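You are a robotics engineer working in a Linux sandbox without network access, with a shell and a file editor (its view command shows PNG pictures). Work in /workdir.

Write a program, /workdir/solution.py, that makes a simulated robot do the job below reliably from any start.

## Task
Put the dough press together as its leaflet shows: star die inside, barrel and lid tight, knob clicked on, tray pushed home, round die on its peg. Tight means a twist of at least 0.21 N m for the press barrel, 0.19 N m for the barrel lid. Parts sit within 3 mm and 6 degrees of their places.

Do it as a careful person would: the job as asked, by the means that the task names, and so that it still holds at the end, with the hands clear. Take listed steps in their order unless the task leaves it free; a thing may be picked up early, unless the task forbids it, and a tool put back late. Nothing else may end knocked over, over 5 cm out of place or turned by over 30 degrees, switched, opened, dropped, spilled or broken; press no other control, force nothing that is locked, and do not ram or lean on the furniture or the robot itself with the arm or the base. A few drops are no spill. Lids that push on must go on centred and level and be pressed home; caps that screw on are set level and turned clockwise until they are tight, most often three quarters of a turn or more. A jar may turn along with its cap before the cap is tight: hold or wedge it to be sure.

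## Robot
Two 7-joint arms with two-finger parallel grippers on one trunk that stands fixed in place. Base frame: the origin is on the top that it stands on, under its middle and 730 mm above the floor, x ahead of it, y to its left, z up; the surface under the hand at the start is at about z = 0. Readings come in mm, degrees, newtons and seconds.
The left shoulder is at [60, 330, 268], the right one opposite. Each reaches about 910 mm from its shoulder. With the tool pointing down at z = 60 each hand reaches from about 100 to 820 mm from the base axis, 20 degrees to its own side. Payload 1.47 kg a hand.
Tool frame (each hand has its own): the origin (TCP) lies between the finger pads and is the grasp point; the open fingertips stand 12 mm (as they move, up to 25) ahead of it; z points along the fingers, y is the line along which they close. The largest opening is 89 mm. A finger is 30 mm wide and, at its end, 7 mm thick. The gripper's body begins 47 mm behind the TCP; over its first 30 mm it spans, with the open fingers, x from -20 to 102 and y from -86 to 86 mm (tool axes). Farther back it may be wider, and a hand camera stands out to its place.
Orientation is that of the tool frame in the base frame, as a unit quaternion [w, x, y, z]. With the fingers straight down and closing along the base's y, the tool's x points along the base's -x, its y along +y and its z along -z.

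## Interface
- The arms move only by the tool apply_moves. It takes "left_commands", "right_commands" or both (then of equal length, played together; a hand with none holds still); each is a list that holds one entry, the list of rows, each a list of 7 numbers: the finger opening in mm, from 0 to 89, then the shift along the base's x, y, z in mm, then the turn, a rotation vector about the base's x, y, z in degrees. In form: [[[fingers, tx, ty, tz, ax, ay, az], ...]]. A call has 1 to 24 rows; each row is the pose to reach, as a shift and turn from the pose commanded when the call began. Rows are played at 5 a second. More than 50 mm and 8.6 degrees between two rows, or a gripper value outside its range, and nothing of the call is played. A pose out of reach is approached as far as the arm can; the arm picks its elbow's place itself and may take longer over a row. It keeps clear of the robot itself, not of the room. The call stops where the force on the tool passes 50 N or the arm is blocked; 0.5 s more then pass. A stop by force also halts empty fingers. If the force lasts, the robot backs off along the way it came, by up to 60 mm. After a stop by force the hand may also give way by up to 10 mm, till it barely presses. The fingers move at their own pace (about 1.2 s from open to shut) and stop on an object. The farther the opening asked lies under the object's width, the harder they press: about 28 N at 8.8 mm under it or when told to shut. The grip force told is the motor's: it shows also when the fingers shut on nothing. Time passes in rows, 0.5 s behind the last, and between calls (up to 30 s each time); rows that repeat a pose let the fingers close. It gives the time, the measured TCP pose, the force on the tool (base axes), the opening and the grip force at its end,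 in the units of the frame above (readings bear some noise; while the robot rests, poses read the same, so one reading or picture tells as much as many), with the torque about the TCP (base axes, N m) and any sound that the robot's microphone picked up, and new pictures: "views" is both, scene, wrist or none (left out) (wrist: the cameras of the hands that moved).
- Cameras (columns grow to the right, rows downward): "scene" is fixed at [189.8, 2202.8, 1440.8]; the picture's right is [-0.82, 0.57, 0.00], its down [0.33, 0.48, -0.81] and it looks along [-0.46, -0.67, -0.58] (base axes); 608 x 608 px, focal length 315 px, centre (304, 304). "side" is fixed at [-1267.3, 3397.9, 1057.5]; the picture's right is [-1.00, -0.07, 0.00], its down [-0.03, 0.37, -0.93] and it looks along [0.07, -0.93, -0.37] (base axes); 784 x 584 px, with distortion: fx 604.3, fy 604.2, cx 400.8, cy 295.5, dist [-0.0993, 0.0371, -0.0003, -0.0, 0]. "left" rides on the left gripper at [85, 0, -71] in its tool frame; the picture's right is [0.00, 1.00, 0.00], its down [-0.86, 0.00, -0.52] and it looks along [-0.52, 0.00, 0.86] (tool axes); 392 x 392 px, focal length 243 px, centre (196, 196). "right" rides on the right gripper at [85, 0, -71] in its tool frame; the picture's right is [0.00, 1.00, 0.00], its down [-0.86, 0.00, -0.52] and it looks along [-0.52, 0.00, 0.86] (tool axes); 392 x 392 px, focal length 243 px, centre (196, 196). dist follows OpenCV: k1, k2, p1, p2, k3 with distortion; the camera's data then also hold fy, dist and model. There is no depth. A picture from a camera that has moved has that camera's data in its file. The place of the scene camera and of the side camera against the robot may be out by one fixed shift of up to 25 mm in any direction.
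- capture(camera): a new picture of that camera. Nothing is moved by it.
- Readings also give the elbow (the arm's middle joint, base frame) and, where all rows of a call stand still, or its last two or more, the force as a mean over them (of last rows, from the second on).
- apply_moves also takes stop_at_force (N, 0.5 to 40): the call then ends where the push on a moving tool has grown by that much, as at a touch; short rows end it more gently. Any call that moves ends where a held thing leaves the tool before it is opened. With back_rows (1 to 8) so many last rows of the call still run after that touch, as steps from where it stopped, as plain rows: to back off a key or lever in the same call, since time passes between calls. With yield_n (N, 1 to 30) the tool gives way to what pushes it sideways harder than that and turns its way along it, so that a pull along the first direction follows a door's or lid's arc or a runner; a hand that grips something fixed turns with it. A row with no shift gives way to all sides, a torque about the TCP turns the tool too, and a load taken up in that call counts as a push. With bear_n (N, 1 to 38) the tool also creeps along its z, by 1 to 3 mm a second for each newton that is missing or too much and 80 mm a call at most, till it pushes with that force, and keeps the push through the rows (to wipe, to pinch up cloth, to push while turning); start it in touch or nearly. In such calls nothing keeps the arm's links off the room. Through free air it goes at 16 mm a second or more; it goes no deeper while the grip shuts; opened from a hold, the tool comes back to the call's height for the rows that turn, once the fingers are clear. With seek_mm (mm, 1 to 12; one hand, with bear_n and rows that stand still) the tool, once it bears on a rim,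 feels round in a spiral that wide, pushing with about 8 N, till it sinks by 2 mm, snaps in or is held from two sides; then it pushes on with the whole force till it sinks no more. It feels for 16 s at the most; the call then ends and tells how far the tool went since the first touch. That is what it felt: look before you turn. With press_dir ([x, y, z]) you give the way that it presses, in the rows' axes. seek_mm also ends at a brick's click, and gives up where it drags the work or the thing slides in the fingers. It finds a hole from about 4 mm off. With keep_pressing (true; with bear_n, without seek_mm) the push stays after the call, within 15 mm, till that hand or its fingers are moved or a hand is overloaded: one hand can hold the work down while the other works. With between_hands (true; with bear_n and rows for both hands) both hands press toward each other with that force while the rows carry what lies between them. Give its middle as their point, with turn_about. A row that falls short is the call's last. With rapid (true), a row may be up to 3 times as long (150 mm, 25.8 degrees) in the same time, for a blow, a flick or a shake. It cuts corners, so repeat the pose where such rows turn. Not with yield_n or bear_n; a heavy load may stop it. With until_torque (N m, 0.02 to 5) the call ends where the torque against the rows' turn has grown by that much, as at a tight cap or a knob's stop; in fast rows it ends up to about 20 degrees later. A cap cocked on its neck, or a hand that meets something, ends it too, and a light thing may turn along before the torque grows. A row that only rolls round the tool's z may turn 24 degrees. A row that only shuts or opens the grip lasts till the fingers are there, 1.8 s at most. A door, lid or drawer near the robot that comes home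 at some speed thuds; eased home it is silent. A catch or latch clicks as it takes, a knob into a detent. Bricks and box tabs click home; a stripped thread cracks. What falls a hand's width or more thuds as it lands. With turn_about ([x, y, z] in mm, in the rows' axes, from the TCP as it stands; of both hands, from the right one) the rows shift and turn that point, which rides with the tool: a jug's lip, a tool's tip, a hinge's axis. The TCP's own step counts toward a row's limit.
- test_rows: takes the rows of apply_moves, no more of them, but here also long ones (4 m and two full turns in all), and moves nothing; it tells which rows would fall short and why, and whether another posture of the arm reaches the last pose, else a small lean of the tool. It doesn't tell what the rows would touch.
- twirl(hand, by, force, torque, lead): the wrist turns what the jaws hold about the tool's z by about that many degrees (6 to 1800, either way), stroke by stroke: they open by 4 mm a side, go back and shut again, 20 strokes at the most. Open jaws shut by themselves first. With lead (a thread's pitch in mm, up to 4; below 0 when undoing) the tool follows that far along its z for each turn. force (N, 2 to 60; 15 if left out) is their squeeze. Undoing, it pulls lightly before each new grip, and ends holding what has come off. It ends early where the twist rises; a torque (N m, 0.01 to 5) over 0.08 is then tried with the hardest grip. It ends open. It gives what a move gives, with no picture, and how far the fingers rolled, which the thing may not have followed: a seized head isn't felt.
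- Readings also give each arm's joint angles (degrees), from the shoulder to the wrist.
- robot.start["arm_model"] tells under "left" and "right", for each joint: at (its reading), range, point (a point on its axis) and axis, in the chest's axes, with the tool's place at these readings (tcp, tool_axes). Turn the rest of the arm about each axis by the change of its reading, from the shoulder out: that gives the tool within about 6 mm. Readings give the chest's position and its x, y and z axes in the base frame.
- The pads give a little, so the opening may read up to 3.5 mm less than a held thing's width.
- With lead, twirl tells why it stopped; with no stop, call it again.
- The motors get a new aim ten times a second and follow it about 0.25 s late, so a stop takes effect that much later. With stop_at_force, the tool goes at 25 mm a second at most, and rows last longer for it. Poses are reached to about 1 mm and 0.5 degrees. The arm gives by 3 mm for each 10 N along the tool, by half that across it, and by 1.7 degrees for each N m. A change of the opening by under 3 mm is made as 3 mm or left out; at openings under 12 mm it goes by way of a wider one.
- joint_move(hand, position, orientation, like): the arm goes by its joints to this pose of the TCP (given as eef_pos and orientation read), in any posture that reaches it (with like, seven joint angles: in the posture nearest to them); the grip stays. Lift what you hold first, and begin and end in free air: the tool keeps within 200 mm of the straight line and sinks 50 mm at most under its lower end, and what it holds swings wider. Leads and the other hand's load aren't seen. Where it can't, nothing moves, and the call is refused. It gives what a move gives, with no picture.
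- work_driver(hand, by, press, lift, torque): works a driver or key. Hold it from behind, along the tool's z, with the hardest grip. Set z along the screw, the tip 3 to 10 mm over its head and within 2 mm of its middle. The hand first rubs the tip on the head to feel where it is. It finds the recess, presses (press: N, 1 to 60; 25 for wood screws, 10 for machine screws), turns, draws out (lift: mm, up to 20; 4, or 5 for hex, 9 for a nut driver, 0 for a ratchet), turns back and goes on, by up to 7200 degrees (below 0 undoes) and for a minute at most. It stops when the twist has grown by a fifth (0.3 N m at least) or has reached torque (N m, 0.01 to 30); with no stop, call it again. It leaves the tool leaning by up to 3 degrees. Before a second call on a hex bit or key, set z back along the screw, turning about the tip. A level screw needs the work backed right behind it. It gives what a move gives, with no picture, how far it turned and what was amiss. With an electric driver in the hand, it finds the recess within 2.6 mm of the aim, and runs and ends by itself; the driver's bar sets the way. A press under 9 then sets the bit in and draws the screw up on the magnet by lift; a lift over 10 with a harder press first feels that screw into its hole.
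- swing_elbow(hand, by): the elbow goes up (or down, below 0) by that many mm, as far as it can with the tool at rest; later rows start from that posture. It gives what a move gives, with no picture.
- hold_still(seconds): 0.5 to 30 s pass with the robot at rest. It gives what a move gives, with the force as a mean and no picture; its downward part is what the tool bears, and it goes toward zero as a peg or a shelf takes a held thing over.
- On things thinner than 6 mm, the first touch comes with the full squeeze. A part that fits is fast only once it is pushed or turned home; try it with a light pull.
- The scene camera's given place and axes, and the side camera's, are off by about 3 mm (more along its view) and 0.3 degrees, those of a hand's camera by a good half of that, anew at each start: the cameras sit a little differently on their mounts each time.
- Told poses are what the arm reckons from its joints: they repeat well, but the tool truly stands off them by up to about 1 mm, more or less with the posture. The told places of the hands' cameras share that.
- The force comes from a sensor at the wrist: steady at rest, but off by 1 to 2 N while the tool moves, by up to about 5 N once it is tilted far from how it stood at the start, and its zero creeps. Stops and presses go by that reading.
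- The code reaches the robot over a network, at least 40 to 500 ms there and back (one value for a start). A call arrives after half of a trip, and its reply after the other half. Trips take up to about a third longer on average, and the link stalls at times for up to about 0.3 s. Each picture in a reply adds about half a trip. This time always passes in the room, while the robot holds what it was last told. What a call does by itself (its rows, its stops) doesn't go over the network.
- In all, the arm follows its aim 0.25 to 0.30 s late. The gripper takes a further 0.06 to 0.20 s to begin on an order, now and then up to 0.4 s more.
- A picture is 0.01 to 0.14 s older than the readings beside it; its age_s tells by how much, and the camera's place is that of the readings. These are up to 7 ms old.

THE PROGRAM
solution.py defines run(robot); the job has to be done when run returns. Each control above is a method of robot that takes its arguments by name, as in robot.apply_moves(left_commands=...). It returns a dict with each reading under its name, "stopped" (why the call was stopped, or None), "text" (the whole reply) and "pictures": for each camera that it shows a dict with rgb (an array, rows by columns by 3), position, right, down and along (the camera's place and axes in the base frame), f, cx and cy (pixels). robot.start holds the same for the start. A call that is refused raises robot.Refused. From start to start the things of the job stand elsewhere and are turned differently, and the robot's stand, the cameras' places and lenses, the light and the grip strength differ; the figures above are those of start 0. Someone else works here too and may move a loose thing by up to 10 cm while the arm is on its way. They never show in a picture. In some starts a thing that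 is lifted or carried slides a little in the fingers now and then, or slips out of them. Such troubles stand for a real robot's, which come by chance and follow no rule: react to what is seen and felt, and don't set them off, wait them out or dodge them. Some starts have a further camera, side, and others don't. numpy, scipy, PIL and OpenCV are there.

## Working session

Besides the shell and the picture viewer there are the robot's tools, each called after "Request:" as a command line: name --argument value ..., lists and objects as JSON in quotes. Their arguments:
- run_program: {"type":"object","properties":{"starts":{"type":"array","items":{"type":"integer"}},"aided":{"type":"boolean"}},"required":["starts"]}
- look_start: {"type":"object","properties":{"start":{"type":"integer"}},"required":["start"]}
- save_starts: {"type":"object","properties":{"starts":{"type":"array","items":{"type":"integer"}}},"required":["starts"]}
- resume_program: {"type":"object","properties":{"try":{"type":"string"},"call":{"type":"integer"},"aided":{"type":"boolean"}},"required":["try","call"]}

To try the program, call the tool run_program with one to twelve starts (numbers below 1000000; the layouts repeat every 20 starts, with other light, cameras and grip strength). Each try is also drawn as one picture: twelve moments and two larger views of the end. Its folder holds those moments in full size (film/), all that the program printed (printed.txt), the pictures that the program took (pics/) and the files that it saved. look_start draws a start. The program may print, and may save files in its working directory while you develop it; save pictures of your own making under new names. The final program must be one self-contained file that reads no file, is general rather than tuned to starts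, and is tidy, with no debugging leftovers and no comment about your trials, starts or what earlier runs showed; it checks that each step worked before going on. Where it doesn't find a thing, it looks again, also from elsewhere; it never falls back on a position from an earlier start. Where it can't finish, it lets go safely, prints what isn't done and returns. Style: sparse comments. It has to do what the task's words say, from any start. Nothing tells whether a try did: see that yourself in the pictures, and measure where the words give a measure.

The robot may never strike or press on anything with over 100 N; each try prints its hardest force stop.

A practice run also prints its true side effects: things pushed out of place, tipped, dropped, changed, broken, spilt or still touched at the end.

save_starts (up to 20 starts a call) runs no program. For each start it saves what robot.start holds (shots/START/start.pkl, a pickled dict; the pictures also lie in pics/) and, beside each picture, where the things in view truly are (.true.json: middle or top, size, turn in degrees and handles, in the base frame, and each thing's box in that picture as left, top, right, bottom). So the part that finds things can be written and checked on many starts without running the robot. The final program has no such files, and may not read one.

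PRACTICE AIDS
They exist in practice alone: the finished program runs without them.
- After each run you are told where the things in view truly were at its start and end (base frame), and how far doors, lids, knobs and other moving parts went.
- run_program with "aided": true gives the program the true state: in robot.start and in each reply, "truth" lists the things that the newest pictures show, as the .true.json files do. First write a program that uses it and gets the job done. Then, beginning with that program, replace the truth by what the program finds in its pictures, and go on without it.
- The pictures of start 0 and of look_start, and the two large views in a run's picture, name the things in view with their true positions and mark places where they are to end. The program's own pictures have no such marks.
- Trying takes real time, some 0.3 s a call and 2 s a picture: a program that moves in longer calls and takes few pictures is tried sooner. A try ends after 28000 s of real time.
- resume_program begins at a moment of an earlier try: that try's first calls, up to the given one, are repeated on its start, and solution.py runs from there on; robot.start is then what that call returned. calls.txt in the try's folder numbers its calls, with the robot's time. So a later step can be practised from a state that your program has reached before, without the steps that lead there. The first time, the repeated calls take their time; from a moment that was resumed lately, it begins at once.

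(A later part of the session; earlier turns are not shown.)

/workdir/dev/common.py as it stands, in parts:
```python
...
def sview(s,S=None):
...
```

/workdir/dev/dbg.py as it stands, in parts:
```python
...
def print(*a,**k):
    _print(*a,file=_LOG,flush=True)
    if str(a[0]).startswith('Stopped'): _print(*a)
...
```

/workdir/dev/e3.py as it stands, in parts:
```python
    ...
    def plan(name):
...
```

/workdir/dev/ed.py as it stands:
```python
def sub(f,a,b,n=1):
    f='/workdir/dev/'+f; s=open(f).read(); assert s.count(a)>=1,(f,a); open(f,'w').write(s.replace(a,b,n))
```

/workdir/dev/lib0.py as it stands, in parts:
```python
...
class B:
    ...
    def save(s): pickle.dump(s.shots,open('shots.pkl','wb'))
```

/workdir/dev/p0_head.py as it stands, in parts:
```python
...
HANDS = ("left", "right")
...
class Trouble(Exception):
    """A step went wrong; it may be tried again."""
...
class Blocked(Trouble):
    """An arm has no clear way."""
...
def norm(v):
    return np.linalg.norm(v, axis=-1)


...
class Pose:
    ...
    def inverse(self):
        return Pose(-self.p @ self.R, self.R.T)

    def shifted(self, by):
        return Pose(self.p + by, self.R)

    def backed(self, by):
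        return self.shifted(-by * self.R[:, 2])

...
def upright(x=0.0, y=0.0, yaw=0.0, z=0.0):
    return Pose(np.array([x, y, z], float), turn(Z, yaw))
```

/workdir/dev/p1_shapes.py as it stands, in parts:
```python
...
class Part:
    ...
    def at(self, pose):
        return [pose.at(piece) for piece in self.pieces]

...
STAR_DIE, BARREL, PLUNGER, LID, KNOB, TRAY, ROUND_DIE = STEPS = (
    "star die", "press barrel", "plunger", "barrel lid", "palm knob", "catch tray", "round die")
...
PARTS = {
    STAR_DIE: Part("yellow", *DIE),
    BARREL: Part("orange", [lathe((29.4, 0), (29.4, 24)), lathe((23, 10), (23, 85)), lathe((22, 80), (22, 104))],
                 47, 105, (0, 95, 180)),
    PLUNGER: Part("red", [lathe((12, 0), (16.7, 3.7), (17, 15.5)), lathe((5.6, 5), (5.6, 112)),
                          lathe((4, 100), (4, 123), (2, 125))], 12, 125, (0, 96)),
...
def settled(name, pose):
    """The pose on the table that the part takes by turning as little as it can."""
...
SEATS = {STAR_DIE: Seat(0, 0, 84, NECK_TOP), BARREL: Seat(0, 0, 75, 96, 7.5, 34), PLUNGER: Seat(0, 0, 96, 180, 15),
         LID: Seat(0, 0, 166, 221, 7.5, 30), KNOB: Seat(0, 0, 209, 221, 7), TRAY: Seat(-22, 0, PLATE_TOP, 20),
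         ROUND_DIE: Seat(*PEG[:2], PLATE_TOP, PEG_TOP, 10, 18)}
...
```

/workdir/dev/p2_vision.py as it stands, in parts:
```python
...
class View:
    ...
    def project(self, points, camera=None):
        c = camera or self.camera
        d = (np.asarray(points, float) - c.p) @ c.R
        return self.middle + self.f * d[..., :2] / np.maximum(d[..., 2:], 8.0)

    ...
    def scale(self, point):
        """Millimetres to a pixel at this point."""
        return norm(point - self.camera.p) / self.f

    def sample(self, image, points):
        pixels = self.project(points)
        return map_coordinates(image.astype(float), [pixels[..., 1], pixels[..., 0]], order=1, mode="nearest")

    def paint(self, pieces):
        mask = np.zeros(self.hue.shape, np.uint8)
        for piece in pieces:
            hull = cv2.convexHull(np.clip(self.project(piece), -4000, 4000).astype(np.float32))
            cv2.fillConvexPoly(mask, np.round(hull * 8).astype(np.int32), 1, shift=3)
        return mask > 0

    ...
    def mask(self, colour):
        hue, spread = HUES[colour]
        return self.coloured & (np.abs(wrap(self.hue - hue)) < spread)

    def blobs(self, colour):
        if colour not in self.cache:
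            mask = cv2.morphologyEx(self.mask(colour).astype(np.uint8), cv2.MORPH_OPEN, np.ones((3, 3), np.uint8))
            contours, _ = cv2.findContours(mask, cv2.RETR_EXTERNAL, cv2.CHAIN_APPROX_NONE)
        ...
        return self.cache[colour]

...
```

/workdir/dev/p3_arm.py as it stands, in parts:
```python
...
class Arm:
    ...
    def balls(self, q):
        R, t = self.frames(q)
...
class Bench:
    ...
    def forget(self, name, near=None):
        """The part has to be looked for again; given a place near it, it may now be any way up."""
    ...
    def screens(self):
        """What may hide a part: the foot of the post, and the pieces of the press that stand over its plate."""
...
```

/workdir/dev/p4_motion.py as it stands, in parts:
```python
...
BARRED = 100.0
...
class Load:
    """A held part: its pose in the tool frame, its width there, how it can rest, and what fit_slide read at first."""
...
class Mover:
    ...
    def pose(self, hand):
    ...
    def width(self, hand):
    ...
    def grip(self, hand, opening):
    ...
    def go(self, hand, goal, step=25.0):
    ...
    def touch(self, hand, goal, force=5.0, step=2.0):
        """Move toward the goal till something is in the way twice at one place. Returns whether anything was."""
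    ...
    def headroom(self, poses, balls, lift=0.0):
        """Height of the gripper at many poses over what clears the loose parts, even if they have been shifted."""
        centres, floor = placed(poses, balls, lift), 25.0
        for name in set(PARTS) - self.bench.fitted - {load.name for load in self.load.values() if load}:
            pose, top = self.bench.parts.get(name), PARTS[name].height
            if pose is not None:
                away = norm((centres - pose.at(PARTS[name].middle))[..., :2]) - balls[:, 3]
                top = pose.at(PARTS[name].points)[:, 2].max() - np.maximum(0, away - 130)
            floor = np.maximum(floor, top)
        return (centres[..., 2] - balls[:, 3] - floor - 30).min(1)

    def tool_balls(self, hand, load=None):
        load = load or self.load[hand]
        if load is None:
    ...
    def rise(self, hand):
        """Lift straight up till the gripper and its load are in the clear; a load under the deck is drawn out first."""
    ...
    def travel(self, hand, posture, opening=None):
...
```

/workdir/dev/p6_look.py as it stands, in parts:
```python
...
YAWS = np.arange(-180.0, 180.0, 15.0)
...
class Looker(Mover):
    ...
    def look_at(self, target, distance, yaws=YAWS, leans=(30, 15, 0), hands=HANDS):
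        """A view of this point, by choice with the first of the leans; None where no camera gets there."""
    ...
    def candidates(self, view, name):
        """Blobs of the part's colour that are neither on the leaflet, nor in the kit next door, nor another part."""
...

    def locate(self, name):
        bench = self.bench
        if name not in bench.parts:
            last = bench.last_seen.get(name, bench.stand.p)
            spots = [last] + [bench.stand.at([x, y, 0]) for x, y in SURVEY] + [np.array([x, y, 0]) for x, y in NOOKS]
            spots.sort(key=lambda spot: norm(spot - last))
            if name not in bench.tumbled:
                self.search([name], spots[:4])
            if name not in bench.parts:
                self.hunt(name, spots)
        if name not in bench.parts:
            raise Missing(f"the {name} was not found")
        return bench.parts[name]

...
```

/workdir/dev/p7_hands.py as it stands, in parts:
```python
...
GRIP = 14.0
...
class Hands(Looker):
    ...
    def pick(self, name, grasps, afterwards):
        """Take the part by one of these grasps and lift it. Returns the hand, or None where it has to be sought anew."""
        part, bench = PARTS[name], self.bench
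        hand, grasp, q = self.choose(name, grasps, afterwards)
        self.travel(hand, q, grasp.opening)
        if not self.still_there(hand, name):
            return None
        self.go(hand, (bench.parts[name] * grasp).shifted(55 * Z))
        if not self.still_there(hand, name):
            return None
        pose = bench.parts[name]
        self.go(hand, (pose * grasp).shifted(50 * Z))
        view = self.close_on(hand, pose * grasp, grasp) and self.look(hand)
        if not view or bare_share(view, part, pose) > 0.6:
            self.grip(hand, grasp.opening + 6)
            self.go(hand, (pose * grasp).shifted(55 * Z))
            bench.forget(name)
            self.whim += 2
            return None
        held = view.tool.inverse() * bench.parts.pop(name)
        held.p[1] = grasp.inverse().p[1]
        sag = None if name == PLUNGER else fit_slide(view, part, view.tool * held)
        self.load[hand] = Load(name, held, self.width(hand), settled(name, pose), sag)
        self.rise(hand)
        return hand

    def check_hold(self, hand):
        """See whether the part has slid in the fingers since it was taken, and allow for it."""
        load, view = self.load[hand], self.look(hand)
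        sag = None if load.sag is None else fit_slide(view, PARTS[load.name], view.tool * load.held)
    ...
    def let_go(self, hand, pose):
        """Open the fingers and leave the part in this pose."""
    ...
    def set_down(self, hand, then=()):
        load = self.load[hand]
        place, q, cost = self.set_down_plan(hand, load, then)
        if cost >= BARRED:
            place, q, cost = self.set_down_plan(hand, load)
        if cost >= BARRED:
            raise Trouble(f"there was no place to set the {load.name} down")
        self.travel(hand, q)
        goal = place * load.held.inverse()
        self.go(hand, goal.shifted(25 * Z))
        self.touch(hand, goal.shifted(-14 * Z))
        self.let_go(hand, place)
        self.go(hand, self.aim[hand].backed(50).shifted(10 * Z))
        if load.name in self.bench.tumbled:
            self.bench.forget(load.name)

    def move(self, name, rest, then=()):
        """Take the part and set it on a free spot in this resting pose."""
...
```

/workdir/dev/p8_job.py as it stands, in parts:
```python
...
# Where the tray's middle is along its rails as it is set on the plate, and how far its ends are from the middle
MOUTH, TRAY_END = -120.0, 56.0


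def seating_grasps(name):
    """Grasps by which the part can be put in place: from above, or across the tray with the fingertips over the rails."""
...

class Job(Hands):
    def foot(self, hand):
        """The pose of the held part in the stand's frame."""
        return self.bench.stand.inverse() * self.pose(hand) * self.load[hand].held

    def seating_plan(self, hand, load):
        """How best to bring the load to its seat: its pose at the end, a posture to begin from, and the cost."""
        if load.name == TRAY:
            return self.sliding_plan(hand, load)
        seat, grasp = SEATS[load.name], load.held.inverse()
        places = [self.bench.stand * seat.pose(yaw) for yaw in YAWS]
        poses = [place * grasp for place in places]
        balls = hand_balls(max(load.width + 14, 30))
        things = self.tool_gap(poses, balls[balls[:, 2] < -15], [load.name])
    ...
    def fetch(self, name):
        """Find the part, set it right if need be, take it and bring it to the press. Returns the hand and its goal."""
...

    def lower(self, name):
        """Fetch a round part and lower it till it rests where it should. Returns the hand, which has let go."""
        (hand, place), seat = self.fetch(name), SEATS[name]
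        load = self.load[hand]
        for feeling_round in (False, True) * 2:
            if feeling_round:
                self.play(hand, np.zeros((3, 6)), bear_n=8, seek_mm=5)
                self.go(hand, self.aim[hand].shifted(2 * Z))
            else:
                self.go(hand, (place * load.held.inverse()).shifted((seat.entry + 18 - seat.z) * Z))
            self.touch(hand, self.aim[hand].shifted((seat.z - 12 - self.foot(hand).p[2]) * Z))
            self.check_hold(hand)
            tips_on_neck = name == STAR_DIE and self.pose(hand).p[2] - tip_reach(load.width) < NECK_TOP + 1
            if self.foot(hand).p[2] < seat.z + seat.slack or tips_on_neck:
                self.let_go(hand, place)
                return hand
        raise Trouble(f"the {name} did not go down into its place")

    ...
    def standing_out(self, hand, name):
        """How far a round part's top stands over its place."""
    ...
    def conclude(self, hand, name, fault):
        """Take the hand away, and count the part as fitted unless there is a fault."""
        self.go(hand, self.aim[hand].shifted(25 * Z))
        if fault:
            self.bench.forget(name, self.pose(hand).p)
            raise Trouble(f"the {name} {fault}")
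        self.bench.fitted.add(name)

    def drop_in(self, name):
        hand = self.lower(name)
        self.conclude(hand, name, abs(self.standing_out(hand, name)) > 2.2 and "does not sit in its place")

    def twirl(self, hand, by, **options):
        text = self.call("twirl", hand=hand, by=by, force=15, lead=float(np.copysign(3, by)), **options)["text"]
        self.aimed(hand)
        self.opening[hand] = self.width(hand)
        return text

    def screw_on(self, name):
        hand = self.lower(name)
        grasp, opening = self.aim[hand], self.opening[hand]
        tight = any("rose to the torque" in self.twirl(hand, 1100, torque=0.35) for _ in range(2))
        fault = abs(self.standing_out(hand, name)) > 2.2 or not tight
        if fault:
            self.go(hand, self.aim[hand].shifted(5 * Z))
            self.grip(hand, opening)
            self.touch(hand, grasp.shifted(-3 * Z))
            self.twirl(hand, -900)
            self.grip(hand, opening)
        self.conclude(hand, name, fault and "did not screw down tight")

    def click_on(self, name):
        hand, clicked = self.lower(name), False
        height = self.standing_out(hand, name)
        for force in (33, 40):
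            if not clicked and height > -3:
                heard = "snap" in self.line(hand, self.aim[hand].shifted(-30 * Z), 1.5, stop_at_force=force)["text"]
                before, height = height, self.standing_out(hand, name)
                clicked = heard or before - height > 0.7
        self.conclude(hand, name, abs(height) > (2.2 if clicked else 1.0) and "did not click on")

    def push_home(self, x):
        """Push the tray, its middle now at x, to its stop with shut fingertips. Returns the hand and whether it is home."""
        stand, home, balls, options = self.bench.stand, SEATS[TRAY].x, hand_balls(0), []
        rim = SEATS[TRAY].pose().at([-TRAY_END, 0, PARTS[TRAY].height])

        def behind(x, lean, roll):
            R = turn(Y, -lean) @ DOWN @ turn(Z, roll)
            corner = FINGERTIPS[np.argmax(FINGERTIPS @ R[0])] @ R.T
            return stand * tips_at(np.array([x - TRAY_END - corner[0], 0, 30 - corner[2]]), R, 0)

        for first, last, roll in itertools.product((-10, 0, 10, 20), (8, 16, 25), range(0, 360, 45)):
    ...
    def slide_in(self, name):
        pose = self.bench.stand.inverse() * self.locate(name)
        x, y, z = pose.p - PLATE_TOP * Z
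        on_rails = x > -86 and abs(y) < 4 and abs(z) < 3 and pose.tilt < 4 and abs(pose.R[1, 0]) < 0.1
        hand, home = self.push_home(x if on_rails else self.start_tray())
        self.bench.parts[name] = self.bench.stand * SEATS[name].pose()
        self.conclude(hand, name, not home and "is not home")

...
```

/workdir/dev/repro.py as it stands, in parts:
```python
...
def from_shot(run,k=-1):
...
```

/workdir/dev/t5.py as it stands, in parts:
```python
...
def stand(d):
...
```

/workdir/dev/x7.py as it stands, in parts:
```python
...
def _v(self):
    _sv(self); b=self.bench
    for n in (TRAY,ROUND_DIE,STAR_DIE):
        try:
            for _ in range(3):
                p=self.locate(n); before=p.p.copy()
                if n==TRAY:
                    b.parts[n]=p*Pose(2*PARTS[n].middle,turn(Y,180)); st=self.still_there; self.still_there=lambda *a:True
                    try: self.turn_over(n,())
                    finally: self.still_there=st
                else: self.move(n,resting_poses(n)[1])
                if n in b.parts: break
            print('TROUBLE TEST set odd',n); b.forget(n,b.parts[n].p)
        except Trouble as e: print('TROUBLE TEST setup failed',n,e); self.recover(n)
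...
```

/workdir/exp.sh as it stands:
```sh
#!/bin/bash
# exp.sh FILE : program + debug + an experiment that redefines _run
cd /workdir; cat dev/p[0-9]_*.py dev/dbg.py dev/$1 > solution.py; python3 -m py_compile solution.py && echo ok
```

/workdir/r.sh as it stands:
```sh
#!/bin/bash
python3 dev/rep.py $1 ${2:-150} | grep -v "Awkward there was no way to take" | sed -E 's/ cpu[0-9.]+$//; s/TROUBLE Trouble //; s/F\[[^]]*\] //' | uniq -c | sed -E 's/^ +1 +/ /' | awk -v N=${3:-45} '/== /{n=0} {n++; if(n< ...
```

```bash
cd /workdir; rm -rf dev_bak4; cp -r dev dev_bak4; cd dev; PYTHONPATH=. python3 - <<'E'
from ed import sub
sub('p4_motion.py','''                top = pose.at(PARTS[name].points)[:, 2].max() - np.maximum(0, away - 130)
''','''                top = pose.at(PARTS[name].points)[:, 2].max() - np.maximum(0, away - 130)
            elif name in self.bench.tumbled:
                seat = self.bench.stand * SEATS[name].pose()
                away = norm((centres - seat.p)[..., :2]) - balls[:, 3]
                top += np.clip(seat.p[2] + 70 - away, 0, seat.p[2] + 7)
''')
sub('p4_motion.py','''over what clears the loose parts, even if they have been shifted."""''','''over what clears the loose parts, even if shifted or lost on the press."""''')
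sub('p7_hands.py','''        self.load[hand] = Load(name, held, self.width(hand), settled(name, pose), sag)
        self.rise(hand)
''','''        self.load[hand] = Load(name, held, self.width(hand), settled(name, pose), sag)
        if self.touch(hand, self.aim[hand].shifted(10 * Z), 12, 5):
            self.let_go(hand, pose)
            self.rise(hand)
            raise Trouble(f"the {name} was stuck")
        self.rise(hand)
''')
sub('p7_hands.py','''        self.touch(hand, goal.shifted(-14 * Z))
        self.let_go(hand, place)
        self.go(hand, self.aim[hand].backed(50).shifted(10 * Z))
        if load.name in self.bench.tumbled:
            self.bench.forget(load.name)
''','''        self.touch(hand, goal.shifted(-14 * Z))
        doubtful = self.aim[hand].p[2] > goal.p[2] + 12 or load.name in self.bench.tumbled
        self.let_go(hand, place)
        self.go(hand, self.aim[hand].backed(50).shifted(10 * Z))
        if doubtful:
            self.bench.forget(load.name, place.p)
''')
sub('p8_job.py','''class Job(Hands):
    def foot''','''class Job(Hands):
    def __init__(self, robot):
        super().__init__(robot)
        self.misplaced = set()

    def foot''')
sub('p8_job.py','''    def lower(self, name):
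        """Fetch a round part and lower it till it rests where it should. Returns the hand, which has let go."""
        (hand, place), seat = self.fetch(name), SEATS[name]
        load = self.load[hand]
''','''    def surround(self, name, height):
        """Bring open fingers round a part that rests so high over its place. Returns the hand."""
        grasp = seating_grasps(name)[0]
        load = Load(name, grasp.inverse(), grasp.width, upright())
        hand, place, q, cost = min(((hand, *self.seating_plan(hand, load)) for hand in HANDS), key=lambda plan: plan[3])
        if cost >= BARRED:
            raise Blocked(f"there was no way to the {name}")
        self.travel(hand, q, grasp.opening + 2)
        self.go(hand, (place * grasp).shifted((height + 45) * Z))
        self.touch(hand, (place * grasp).shifted(height * Z), 8, 5)
        return hand

    def lower(self, name):
        """Have a round part rest on its seat. Returns the hand, whose fingers stand open round it."""
        seat = SEATS[name]
        off = (self.bench.stand * seat.pose()).inverse() * self.locate(name)
        if norm(off.p[:2]) < 5 and abs(off.p[2]) < seat.slack + 3 and off.tilt < 8 and name not in self.misplaced:
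            return self.surround(name, max(off.p[2], 0))
        hand, place = self.fetch(name)
        load = self.load[hand]
''')
sub('p8_job.py','''        self.go(hand, self.aim[hand].shifted(25 * Z))
        if fault:
            self.bench.forget(name, self.pose(hand).p)
            raise Trouble(f"the {name} {fault}")
        self.bench.fitted.add(name)

    def drop_in(self, name):
        hand = self.lower(name)
        self.conclude(hand, name, abs(self.standing_out(hand, name)) > 2.2 and "does not sit in its place")
''','''        self.go(hand, self.aim[hand].shifted(25 * Z))
        self.bench.parts[name] = self.bench.stand * SEATS[name].pose()
        if fault:
            self.rise(hand)
            self.bench.forget(name, self.pose(hand).p)
            raise Trouble(f"the {name} {fault}")
        self.bench.fitted.add(name)

    def drop_in(self, name):
        hand = self.lower(name)
        if abs(self.standing_out(hand, name)) > LEEWAY:
            self.misplaced.add(name)
        else:
            self.misplaced.discard(name)
        self.conclude(hand, name, name in self.misplaced and "does not sit in its place")
''')
sub('p8_job.py','''        fault = abs(self.standing_out(hand, name)) > 2.2 or not tight
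        if fault:
            self.go(hand, self.aim[hand].shifted(5 * Z))
            self.grip(hand, opening)
            self.touch(hand, grasp.shifted(-3 * Z))
            self.twirl(hand, -900)
            self.grip(hand, opening)
        self.conclude(hand, name, fault and "did not screw down tight")
''','''        height = self.standing_out(hand, name)
        fault = abs(height) > LEEWAY or not tight
        if fault:
            self.go(hand, self.aim[hand].shifted(5 * Z))
            self.grip(hand, opening)
            self.touch(hand, grasp.shifted(-3 * Z))
            self.unscrew(hand, name, height)
        self.conclude(hand, name, fault and "did not screw down tight")

    def unscrew(self, hand, name, height):
        """Undo a part that stands so high over its place between the open fingers, and set it aside if it comes off."""
        held = self.pose(hand).inverse() * self.bench.stand * SEATS[name].pose().shifted(height * Z)
        if "still held" in self.twirl(hand, -1500):
            self.grip(hand, PARTS[name].width - GRIP)
            self.load[hand] = Load(name, held, self.width(hand), upright())
            self.bench.forget(name)
            raise Trouble(f"the {name} had to be taken off again")
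''')
sub('p8_job.py','''(2.2 if clicked else 1.0)''','''(LEEWAY if clicked else 1.0)''')
sub('p8_job.py','''MOUTH, TRAY_END = -120.0, 56.0
''','''MOUTH, TRAY_END = -120.0, 56.0
# How far from its place a part's top may be felt
LEEWAY = 2.2
''')
sub('p8_job.py','''        self.bench.parts[name] = self.bench.stand * SEATS[name].pose()
        self.conclude(hand, name, not home and "is not home")''','''        self.conclude(hand, name, not home and "is not home")''')
E
grep -n "def unscrew" -B14 -A10 p8_job.py | head -5; cd ..; sed -i 's/for n in (TRAY,ROUND_DIE,STAR_DIE):/for n in ():/' dev/x7.py; cat >> dev/x7.py <<'E'
_ch=Job.check_hold; _twice=set()
def _c(self,hand):
    import sys
    _ch(self,hand); L=self.load[hand]
    if sys._getframe(1).f_code.co_name=='fetch' and L.name not in _twice and L.name!=TRAY:
        _twice.add(L.name); place=self.bench.stand*SEATS[L.name].pose()
        f=self.foot(hand); self.go(hand,self.aim[hand].shifted((SEATS[L.name].entry+12-f.p[2])*Z))
        self.load[hand]=None; self.bench.forget(L.name,self.pose(hand).p); self.grip(hand,L.width+16)
        raise Trouble('TEST drop over seat '+L.name)
Job.check_hold=_c
E
./exp.sh x7.py
```

```text
161-
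162-    def screw_on(self, name):
163-        hand = self.lower(name)
164-        grasp, opening = self.aim[hand], self.opening[hand]
165-        tight = any("rose to the torque" in self.twirl(hand, 1100, torque=0.35) for _ in range(2))
ok
```

Request:
run_program --starts '[42,47,53,56]' --aided true

```text
start 42: the program ran to its end; ended at 918 s after 449 calls; force stops 0; side effects: none; picture: runs/027_start42/film.png
truly, at the start (base frame, mm): star die middle [215.0, 63.0, 6.0], turned -129.0 degrees; plunger middle [467.0, 272.0, 63.0], turned 31.0 degrees; catch tray middle [206.0, 205.0, 13.0], turned -65.0 degrees; round die middle [456.0, -203.0, 6.0], turned -140.0 degrees; press barrel middle [226.0, -77.0, 27.0], turned -98.0 degrees; barrel lid middle [364.0, 199.0, 10.0], turned -157.0 degrees; palm knob middle [289.0, -326.0, 15.0], turned 155.0 degrees; dough press leaflet middle [613.0, -34.0, 133.0], turned -89.0 degrees
truly, at the end (base frame, mm): star die middle [370.0, 30.0, 90.0], turned 153.0 degrees; plunger middle [371.0, 29.0, 159.0], turned 35.0 degrees; catch tray middle [206.0, 205.0, 13.0], turned -65.0 degrees; round die middle [456.0, -203.0, 6.0], turned -140.0 degrees; press barrel middle [370.0, 30.0, 127.0], turned 151.0 degrees; barrel lid middle [364.0, 199.0, 10.0], turned -157.0 degrees; palm knob middle [289.0, -326.0, 15.0], turned 155.0 degrees
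Stopped, as the plunger was not found. Not fitted: plunger, barrel lid, palm knob, catch tray, round die.

start 47: the program ran to its end; ended at 956 s after 427 calls; force stops 0; side effects: none; picture: runs/027_start47/film.png
truly, at the start (base frame, mm): star die middle [470.0, 263.0, 6.0], turned -170.0 degrees; plunger middle [483.0, 127.0, 63.0], turned 11.0 degrees; catch tray middle [227.0, 237.0, 13.0], turned -81.0 degrees; round die middle [287.0, -186.0, 6.0], turned 134.0 degrees; press barrel middle [411.0, -242.0, 27.0], turned 126.0 degrees; barrel lid middle [214.0, 51.0, 10.0], turned 8.0 degrees; palm knob middle [480.0, -125.0, 15.0], turned -79.0 degrees; caddy handle middle [460.0, 530.0, 67.0], turned -90.0 degrees; dough press leaflet middle [624.0, 10.0, 133.0], turned -90.0 degrees; dye pot middle [360.0, 520.0, 29.0], turned -90.0 degrees
truly, at the end (base frame, mm): star die middle [370.0, 31.0, 90.0], turned -176.0 degrees; plunger middle [371.0, 31.0, 159.0], turned -19.0 degrees; catch tray middle [227.0, 237.0, 13.0], turned -81.0 degrees; round die middle [287.0, -186.0, 6.0], turned 134.0 degrees; press barrel middle [370.0, 30.0, 127.0], turned 56.0 degrees; barrel lid middle [214.0, 51.0, 10.0], turned 8.0 degrees; palm knob middle [480.0, -125.0, 15.0], turned -79.0 degrees
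Stopped, as the plunger was not found. Not fitted: plunger, barrel lid, palm knob, catch tray, round die.

start 53: the program ran to its end; ended at 994 s after 524 calls; force stops 0; side effects: none; picture: runs/027_start53/film.png
truly, at the start (base frame, mm): star die middle [353.0, 249.0, 6.0], turned 170.0 degrees; plunger middle [428.0, -3.0, 63.0], turned 12.0 degrees; catch tray middle [115.0, 109.0, 13.0], turned 69.0 degrees; round die middle [421.0, 133.0, 6.0], turned -34.0 degrees; press barrel middle [361.0, -287.0, 27.0], turned 80.0 degrees; barrel lid middle [175.0, 231.0, 10.0], turned -35.0 degrees; palm knob middle [374.0, -103.0, 15.0], turned 178.0 degrees; dough press leaflet middle [574.0, 60.0, 133.0], turned -90.0 degrees
truly, at the end (base frame, mm): star die middle [320.0, 80.0, 90.0], turned 125.0 degrees; plunger middle [320.0, 79.0, 159.0], turned 38.0 degrees; catch tray middle [115.0, 109.0, 13.0], turned 69.0 degrees; round die middle [418.0, 137.0, 6.0], turned -33.0 degrees; press barrel middle [320.0, 80.0, 127.0], turned -39.0 degrees; barrel lid middle [175.0, 231.0, 10.0], turned -35.0 degrees; palm knob middle [374.0, -103.0, 15.0], turned 178.0 degrees
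Stopped, as the plunger was not found. Not fitted: plunger, barrel lid, palm knob, catch tray, round die.

start 56: the program ran to its end; ended at 823 s after 444 calls; force stops 0; side effects: none; picture: runs/027_start56/film.png
truly, at the start (base frame, mm): star die middle [359.0, 107.0, 6.0], turned -49.0 degrees; plunger middle [189.0, -27.0, 63.0], turned -113.0 degrees; catch tray middle [96.0, 174.0, 13.0], turned -38.0 degrees; round die middle [323.0, -231.0, 6.0], turned 5.0 degrees; press barrel middle [256.0, -419.0, 27.0], turned -70.0 degrees; barrel lid middle [359.0, 217.0, 10.0], turned -73.0 degrees; palm knob middle [91.0, -118.0, 15.0], turned -162.0 degrees; dough press leaflet middle [574.0, -40.0, 133.0], turned -90.0 degrees; caddy handle middle [410.0, 480.0, 67.0], turned -90.0 degrees
truly, at the end (base frame, mm): star die middle [320.0, -20.0, 90.0], turned -74.0 degrees; plunger middle [319.0, -20.0, 159.0], turned -103.0 degrees; catch tray middle [96.0, 174.0, 13.0], turned -38.0 degrees; round die middle [323.0, -231.0, 6.0], turned 5.0 degrees; press barrel middle [320.0, -20.0, 127.0], turned 38.0 degrees; barrel lid middle [359.0, 217.0, 10.0], turned -73.0 degrees; palm knob middle [91.0, -118.0, 15.0], turned -162.0 degrees
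Stopped, as the plunger was not found. Not fitted: plunger, barrel lid, palm knob, catch tray, round die.
```

```bash
cd /workdir; ./r.sh 027 130 30 | head -24; cat dev/repro.py dev/exam.py | head -60; sed -n '/TEST drop over seat plunger/,$p' runs/027_start42/log.txt | grep -E "shot|EXAM" | head -14 | cut -c1-110
```

```text
 == 027_start42
 TEST drop over seat star die
 EXAMINE star die [377.6  34.1  92.9] tilt 0 truth ([377.0, 34.0, 93.0], 14)
 held 90 shot 19 ['check_hold', '_c'] star die [-1.   0.1 -0.2] 13 0
 held 95 shot 20 ['check_hold', '_c'] star die [-1.1 -0.1  0.3] 12 0
 96 t170.6 r lower<drop_in<fit {'bear_n': 8, 'seek_mm': 5} p[372.2  29.9 111.7] tilt0.9 w42.0/27.9 !! the righ
 TEST drop over seat press barrel
 EXAMINE press barrel [368.6  30.5 133.1] tilt 0 truth ([370.0, 30.0, 133.0], 0)
 TROUBLE TEST fault press barrel
 188 t449.5 l twirl<unscrew<screw_on<fit {'by': -1500, 'force': 15, 'lead': -3.0} p[369.5  30.3 173.9] tilt0.2 w4
 the press barrel had to be taken off again
 EXAMINE press barrel [199.9 -40.8  52.5] tilt 0 truth ([201.0, -41.0, 53.0], 0)
 267 t629.2 l grip<_c<fetch<lower<drop_in  p[369.2  29.8 308.8] tilt0.2 w27.9/0.1 !! heard: thud
 TEST drop over seat plunger
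 REFUSED leg<follow<travel<look_at<hunt it found no way there; nothing moved
 TROUBLE Refusal joint_move was refused: it found no way there; nothing moved
 REFUSED leg<leg<follow<travel<look_at it found no way there; nothing moved
 TROUBLE Refusal joint_move was refused: it found no way there; nothing moved
      2    TROUBLE Missing the plunger was not found
 Stopped, as the plunger was not found. Not fitted: plunger, barrel lid, palm knob, catch tray, round die.
 (0.3) (-0.4) (-0.3) t 917.8 cpu 32 calls 447
 == 027_start47
 TEST drop over seat star die
 EXAMINE star die [369.3  30.6  90.9] tilt 0 truth ([370.0, 31.0, 90.0], 0)
exec(open('/workdir/dev/feas.py').read().split("if __name__")[0])
def from_shot(run,k=-1):
    S=load_shots(run); s=S[k]
    i=int(run.split('start')[1])%20
    class R: start=pickle.load(open(f'/workdir/shots/{i}/start.pkl','rb'))
    j=Job(R); j.state.update(s['st'])
    j.bench.stand=Pose(*s['stand']); j.bench.leaflet=s['leaflet'] and Pose(*s['leaflet'])
    j.bench.parts={n:Pose(*p) for n,p in s['parts'].items()}
    return j,S
exec(open('/workdir/dev/repro.py').read())
import re
def cases(pat):
    for d in sorted(glob.glob(f'/workdir/runs/{pat}*')):
        run=d.split('/')[-1]; ks=[]; S=None
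        for l in open(d+'/log.txt'):
            m=re.match(r'\d+ shot(\d+) \w+ (\S+)',l)
            if m: ks=(ks+[int(m[1])]) if m[2].startswith('look_at<examine') else []
            m=re.match(r'EXAMINE (.*?) (\[|None)',l)
            if m and len(ks)>=2:
                S=S or load_shots(run); n=m[1]; o=next((things(S[k]).get(n) for k in ks if n in things(S[k])),None)
                if o: yield run,n,[S[k] for k in ks],o
                ks=[]
def prep(run,n,shots,o):
    s=shots[-1]; j=Looker.__new__(Looker); b=j.bench=Bench()
    b.stand=Pose(*s['stand']); b.leaflet=s['leaflet'] and Pose(*s['leaflet']); b.parts={m:Pose(*p) for m,p in s['parts'].items() if m!=n}; b.fitted=set(STEPS[:STEPS.index(n)])
    sights=[]
    for s in shots:
        v=sview(s); c=v.project(np.array(o['centre'],float))
        bl=[x for x in j.candidates(v,n) if x.hidden<0.45 and norm(x.centre-c)*v.scale(np.array(o['centre']))<45]
        if bl: sights.append((v,max(bl,key=lambda x:x.area)))
    return b,sights
if __name__=='__main__':
  for pat in sys.argv[2:]:
    for run,n,shots,o in cases(pat):
        if sys.argv[1] not in n: continue
        b,sights=prep(run,n,shots,o)
        if len(sights)<2: continue
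        p,e=fit_anywhere(sights,n,b); d=p.at(PARTS[n].middle)-o['centre']
        bad=np.abs(d).max()>3.5 or abs(p.tilt-o['tilt'])>(20 if n==KNOB else 5) and not('die' in n and abs(180-p.tilt-o['tilt'])<5) or e>3
        print('BAD' if bad else 'ok ',run,shots[0]['call'],n,len(sights),d.round(1),round(p.tilt),o['tilt'],o['centre'],f'e{e:.2f}',flush=True)
272 shot46 left look_at<hunt<locate<lower<drop_in
275 shot47 left look_at<hunt<locate<lower<drop_in
278 shot48 left look_at<hunt<locate<lower<drop_in
281 shot49 left look_at<hunt<locate<lower<drop_in
284 shot50 left look_at<hunt<locate<lower<drop_in
287 shot51 left look_at<hunt<locate<lower<drop_in
291 shot52 left look_at<hunt<locate<lower<drop_in
295 shot53 left look_at<hunt<locate<lower<drop_in
301 shot54 left look_at<hunt<locate<lower<drop_in
304 shot55 left look_at<hunt<locate<lower<drop_in
309 shot56 left look_at<hunt<locate<lower<drop_in
313 shot57 left look_at<hunt<locate<lower<drop_in
322 shot58 left look_at<hunt<locate<lower<drop_in
330 shot59 right look_at<hunt<locate<lower<drop_in
```

```bash
cd /workdir/dev; export OMP_NUM_THREADS=1; cat > t22.py <<'E'
exec(open('/workdir/dev/repro.py').read())
j,S=from_shot('027_start42',46); j.bench.fitted={STAR_DIE,BARREL}
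ims=[]
for k in (46,47,48,49):
    s=S[k]; v=sview(s); v.screens=j.bench.screens(); v.screened=v.paint(v.screens)
    c=v.project(j.bench.stand.at([0,0,195])).round().astype(int)
    print(k,c,[(b.area,b.centre.round().tolist()) for b in v.blobs('red')],[(b.area) for b in j.candidates(v,PLUNGER)], v.scale(j.bench.stand.p))
    ims.append(cv2.resize(np.clip(v.rgb,0,255).astype(np.uint8),None,fx=1.3,fy=1.3))
Image.fromarray(np.vstack([np.hstack(ims[:2]),np.hstack(ims[2:])])).save('/workdir/v/a.png')
E
python3 t22.py
```

```text
46 [195 126] [(181, [359.0, 297.0]), (80, [335.0, 102.0]), (43, [291.0, 2.0])] [] 1.7732845690713197
47 [166 238] [(246, [372.0, 313.0]), (52, [300.0, 137.0]), (191, [229.0, 63.0]), (118, [272.0, 41.0])] [] 1.767813330708885
48 [357  43] [] [] 1.8684582352037904
49 [ 67 322] [(503, [328.0, 202.0]), (185, [20.0, 138.0]), (49, [144.0, 128.0]), (115, [22.0, 99.0])] [] 1.9006693341929963
```

View /workdir/v/a.png

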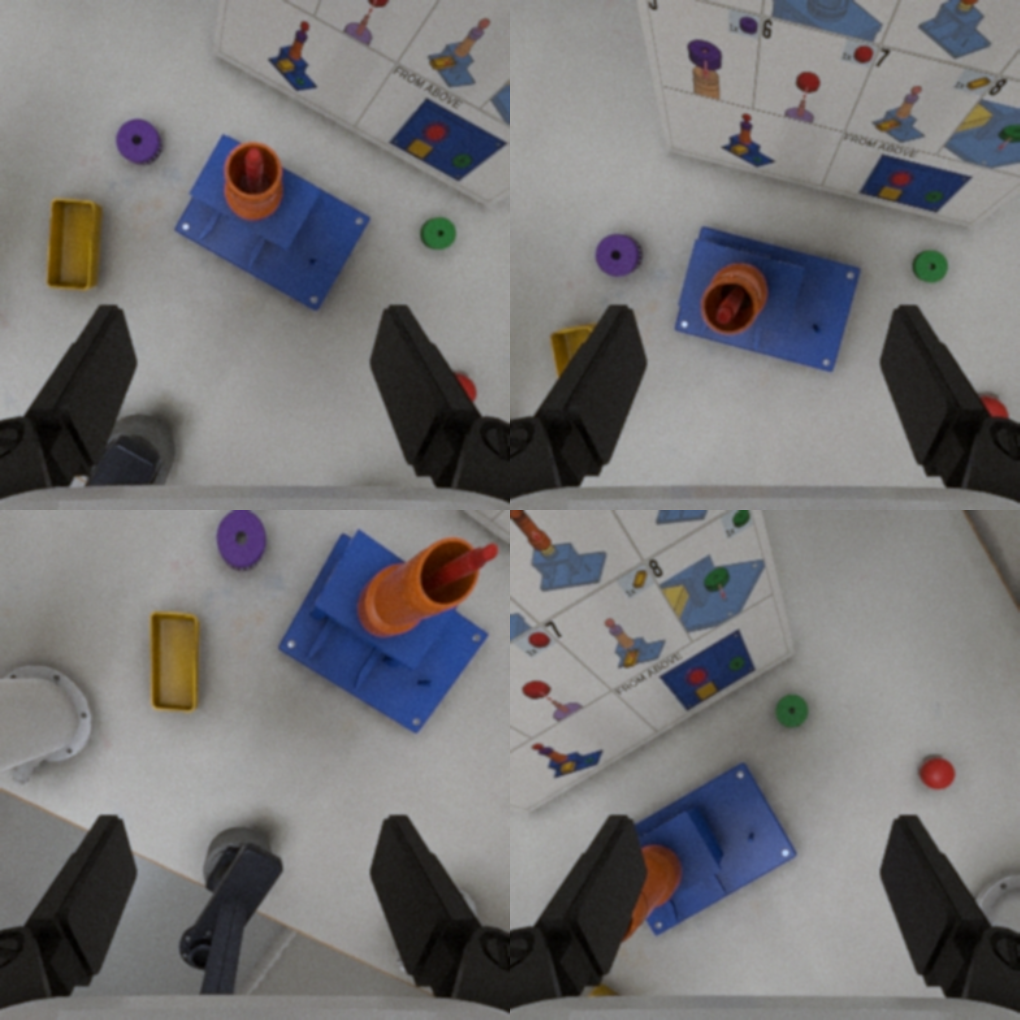

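```bash
cd /workdir/dev; PYTHONPATH=. python3 - <<'E'
from ed import sub
sub('p6_look.py','''    def locate(self, name):
        bench = self.bench
        if name not in bench.parts:
            last''','''    def stem_shows(self):
        """Whether the plunger's stem stands out of the barrel, seen from two sides."""
        stem = self.bench.stand.at(np.linspace(200, 216, 9)[:, None] * Z)
        views = (self.look_at(stem[0], 250, yaws, (-30, -15, 0)) for yaws in (YAWS[2:11], YAWS[14:23]))
        return all(view.sample(view.mask(PARTS[PLUNGER].colour), stem).mean() > 0.6 for view in views if view)

    def locate(self, name):
        bench = self.bench
        if name == PLUNGER and name in bench.tumbled - set(bench.parts) and self.stem_shows():
            bench.parts[name], self.doubt[name] = bench.stand * SEATS[name].pose(), 4.0
        if name not in bench.parts:
            last''')
E
cd ..; echo '_wrap(Job,"stem_shows",lambda s,a,r:f"{r}")' >> dev/dbg.py; ./exp.sh x7.py
```

```text
ok
```

Request:
run_program --starts '[42,47,53,56]' --aided true

```text
start 42: the program ran to its end; ended at 1574 s after 686 calls; force stops 0; side effects: none; picture: runs/028_start42/film.png
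truly, at the start (base frame, mm): star die middle [215.0, 63.0, 6.0], turned -129.0 degrees; plunger middle [467.0, 272.0, 63.0], turned 31.0 degrees; catch tray middle [206.0, 205.0, 13.0], turned -65.0 degrees; round die middle [456.0, -203.0, 6.0], turned -140.0 degrees; press barrel middle [226.0, -77.0, 27.0], turned -98.0 degrees; barrel lid middle [364.0, 199.0, 10.0], turned -157.0 degrees; palm knob middle [289.0, -326.0, 15.0], turned 155.0 degrees; dough press leaflet middle [613.0, -34.0, 133.0], turned -89.0 degrees
truly, at the end (base frame, mm): star die middle [370.0, 31.0, 90.0], turned -162.0 degrees; plunger middle [370.0, 30.0, 159.0], turned -39.0 degrees; catch tray middle [348.0, 30.0, 25.0], turned 90.0 degrees; round die middle [341.0, -74.0, 18.0], turned -22.0 degrees; press barrel middle [370.0, 30.0, 127.0], turned 167.0 degrees; barrel lid middle [370.0, 30.0, 176.0], turned 47.0 degrees; palm knob middle [370.0, 30.0, 224.0], turned 128.0 degrees

start 47: the program ran to its end; ended at 1887 s after 813 calls; force stops 1, the hardest at 50 N; side effects: none; picture: runs/028_start47/film.png
truly, at the start (base frame, mm): star die middle [470.0, 263.0, 6.0], turned -170.0 degrees; plunger middle [483.0, 127.0, 63.0], turned 11.0 degrees; catch tray middle [227.0, 237.0, 13.0], turned -81.0 degrees; round die middle [287.0, -186.0, 6.0], turned 134.0 degrees; press barrel middle [411.0, -242.0, 27.0], turned 126.0 degrees; barrel lid middle [214.0, 51.0, 10.0], turned 8.0 degrees; palm knob middle [480.0, -125.0, 15.0], turned -79.0 degrees; caddy handle middle [460.0, 530.0, 67.0], turned -90.0 degrees; dough press leaflet middle [624.0, 10.0, 133.0], turned -90.0 degrees; dye pot middle [360.0, 520.0, 29.0], turned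 -90.0 degrees
truly, at the end (base frame, mm): star die middle [370.0, 29.0, 90.0], turned 164.0 degrees; plunger middle [370.0, 30.0, 159.0], turned 42.0 degrees; catch tray middle [348.0, 29.0, 25.0], turned 90.0 degrees; round die middle [340.0, -75.0, 18.0], turned -88.0 degrees; press barrel middle [370.0, 30.0, 127.0], turned 100.0 degrees; barrel lid middle [370.0, 30.0, 176.0], turned 77.0 degrees; palm knob middle [370.0, 30.0, 225.0], turned -105.0 degrees

start 53: the program ran to its end; ended at 1535 s after 714 calls; force stops 0; side effects: none; picture: runs/028_start53/film.png
truly, at the start (base frame, mm): star die middle [353.0, 249.0, 6.0], turned 170.0 degrees; plunger middle [428.0, -3.0, 63.0], turned 12.0 degrees; catch tray middle [115.0, 109.0, 13.0], turned 69.0 degrees; round die middle [421.0, 133.0, 6.0], turned -34.0 degrees; press barrel middle [361.0, -287.0, 27.0], turned 80.0 degrees; barrel lid middle [175.0, 231.0, 10.0], turned -35.0 degrees; palm knob middle [374.0, -103.0, 15.0], turned 178.0 degrees; dough press leaflet middle [574.0, 60.0, 133.0], turned -90.0 degrees
truly, at the end (base frame, mm): star die middle [321.0, 80.0, 90.0], turned 129.0 degrees; plunger middle [320.0, 80.0, 159.0], turned 9.0 degrees; catch tray middle [298.0, 80.0, 25.0], turned 90.0 degrees; round die middle [290.0, -25.0, 18.0], turned 88.0 degrees; press barrel middle [320.0, 80.0, 127.0], turned -155.0 degrees; barrel lid middle [320.0, 80.0, 176.0], turned 27.0 degrees; palm knob middle [320.0, 80.0, 224.0], turned 157.0 degrees

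start 56: the program ran to its end; ended at 1712 s after 891 calls; force stops 0; side effects: none; picture: runs/028_start56/film.png
truly, at the start (base frame, mm): star die middle [359.0, 107.0, 6.0], turned -49.0 degrees; plunger middle [189.0, -27.0, 63.0], turned -113.0 degrees; catch tray middle [96.0, 174.0, 13.0], turned -38.0 degrees; round die middle [323.0, -231.0, 6.0], turned 5.0 degrees; press barrel middle [256.0, -419.0, 27.0], turned -70.0 degrees; barrel lid middle [359.0, 217.0, 10.0], turned -73.0 degrees; palm knob middle [91.0, -118.0, 15.0], turned -162.0 degrees; dough press leaflet middle [574.0, -40.0, 133.0], turned -90.0 degrees; caddy handle middle [410.0, 480.0, 67.0], turned -90.0 degrees
truly, at the end (base frame, mm): star die middle [320.0, -20.0, 90.0], turned -44.0 degrees; plunger middle [320.0, -20.0, 159.0], turned -111.0 degrees; catch tray middle [298.0, -21.0, 25.0], turned -90.0 degrees; round die middle [289.0, -125.0, 18.0], turned -32.0 degrees; press barrel middle [320.0, -20.0, 127.0], turned 28.0 degrees; barrel lid middle [320.0, -20.0, 176.0], turned -82.0 degrees; palm knob middle [320.0, -20.0, 224.0], turned 171.0 degrees
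```

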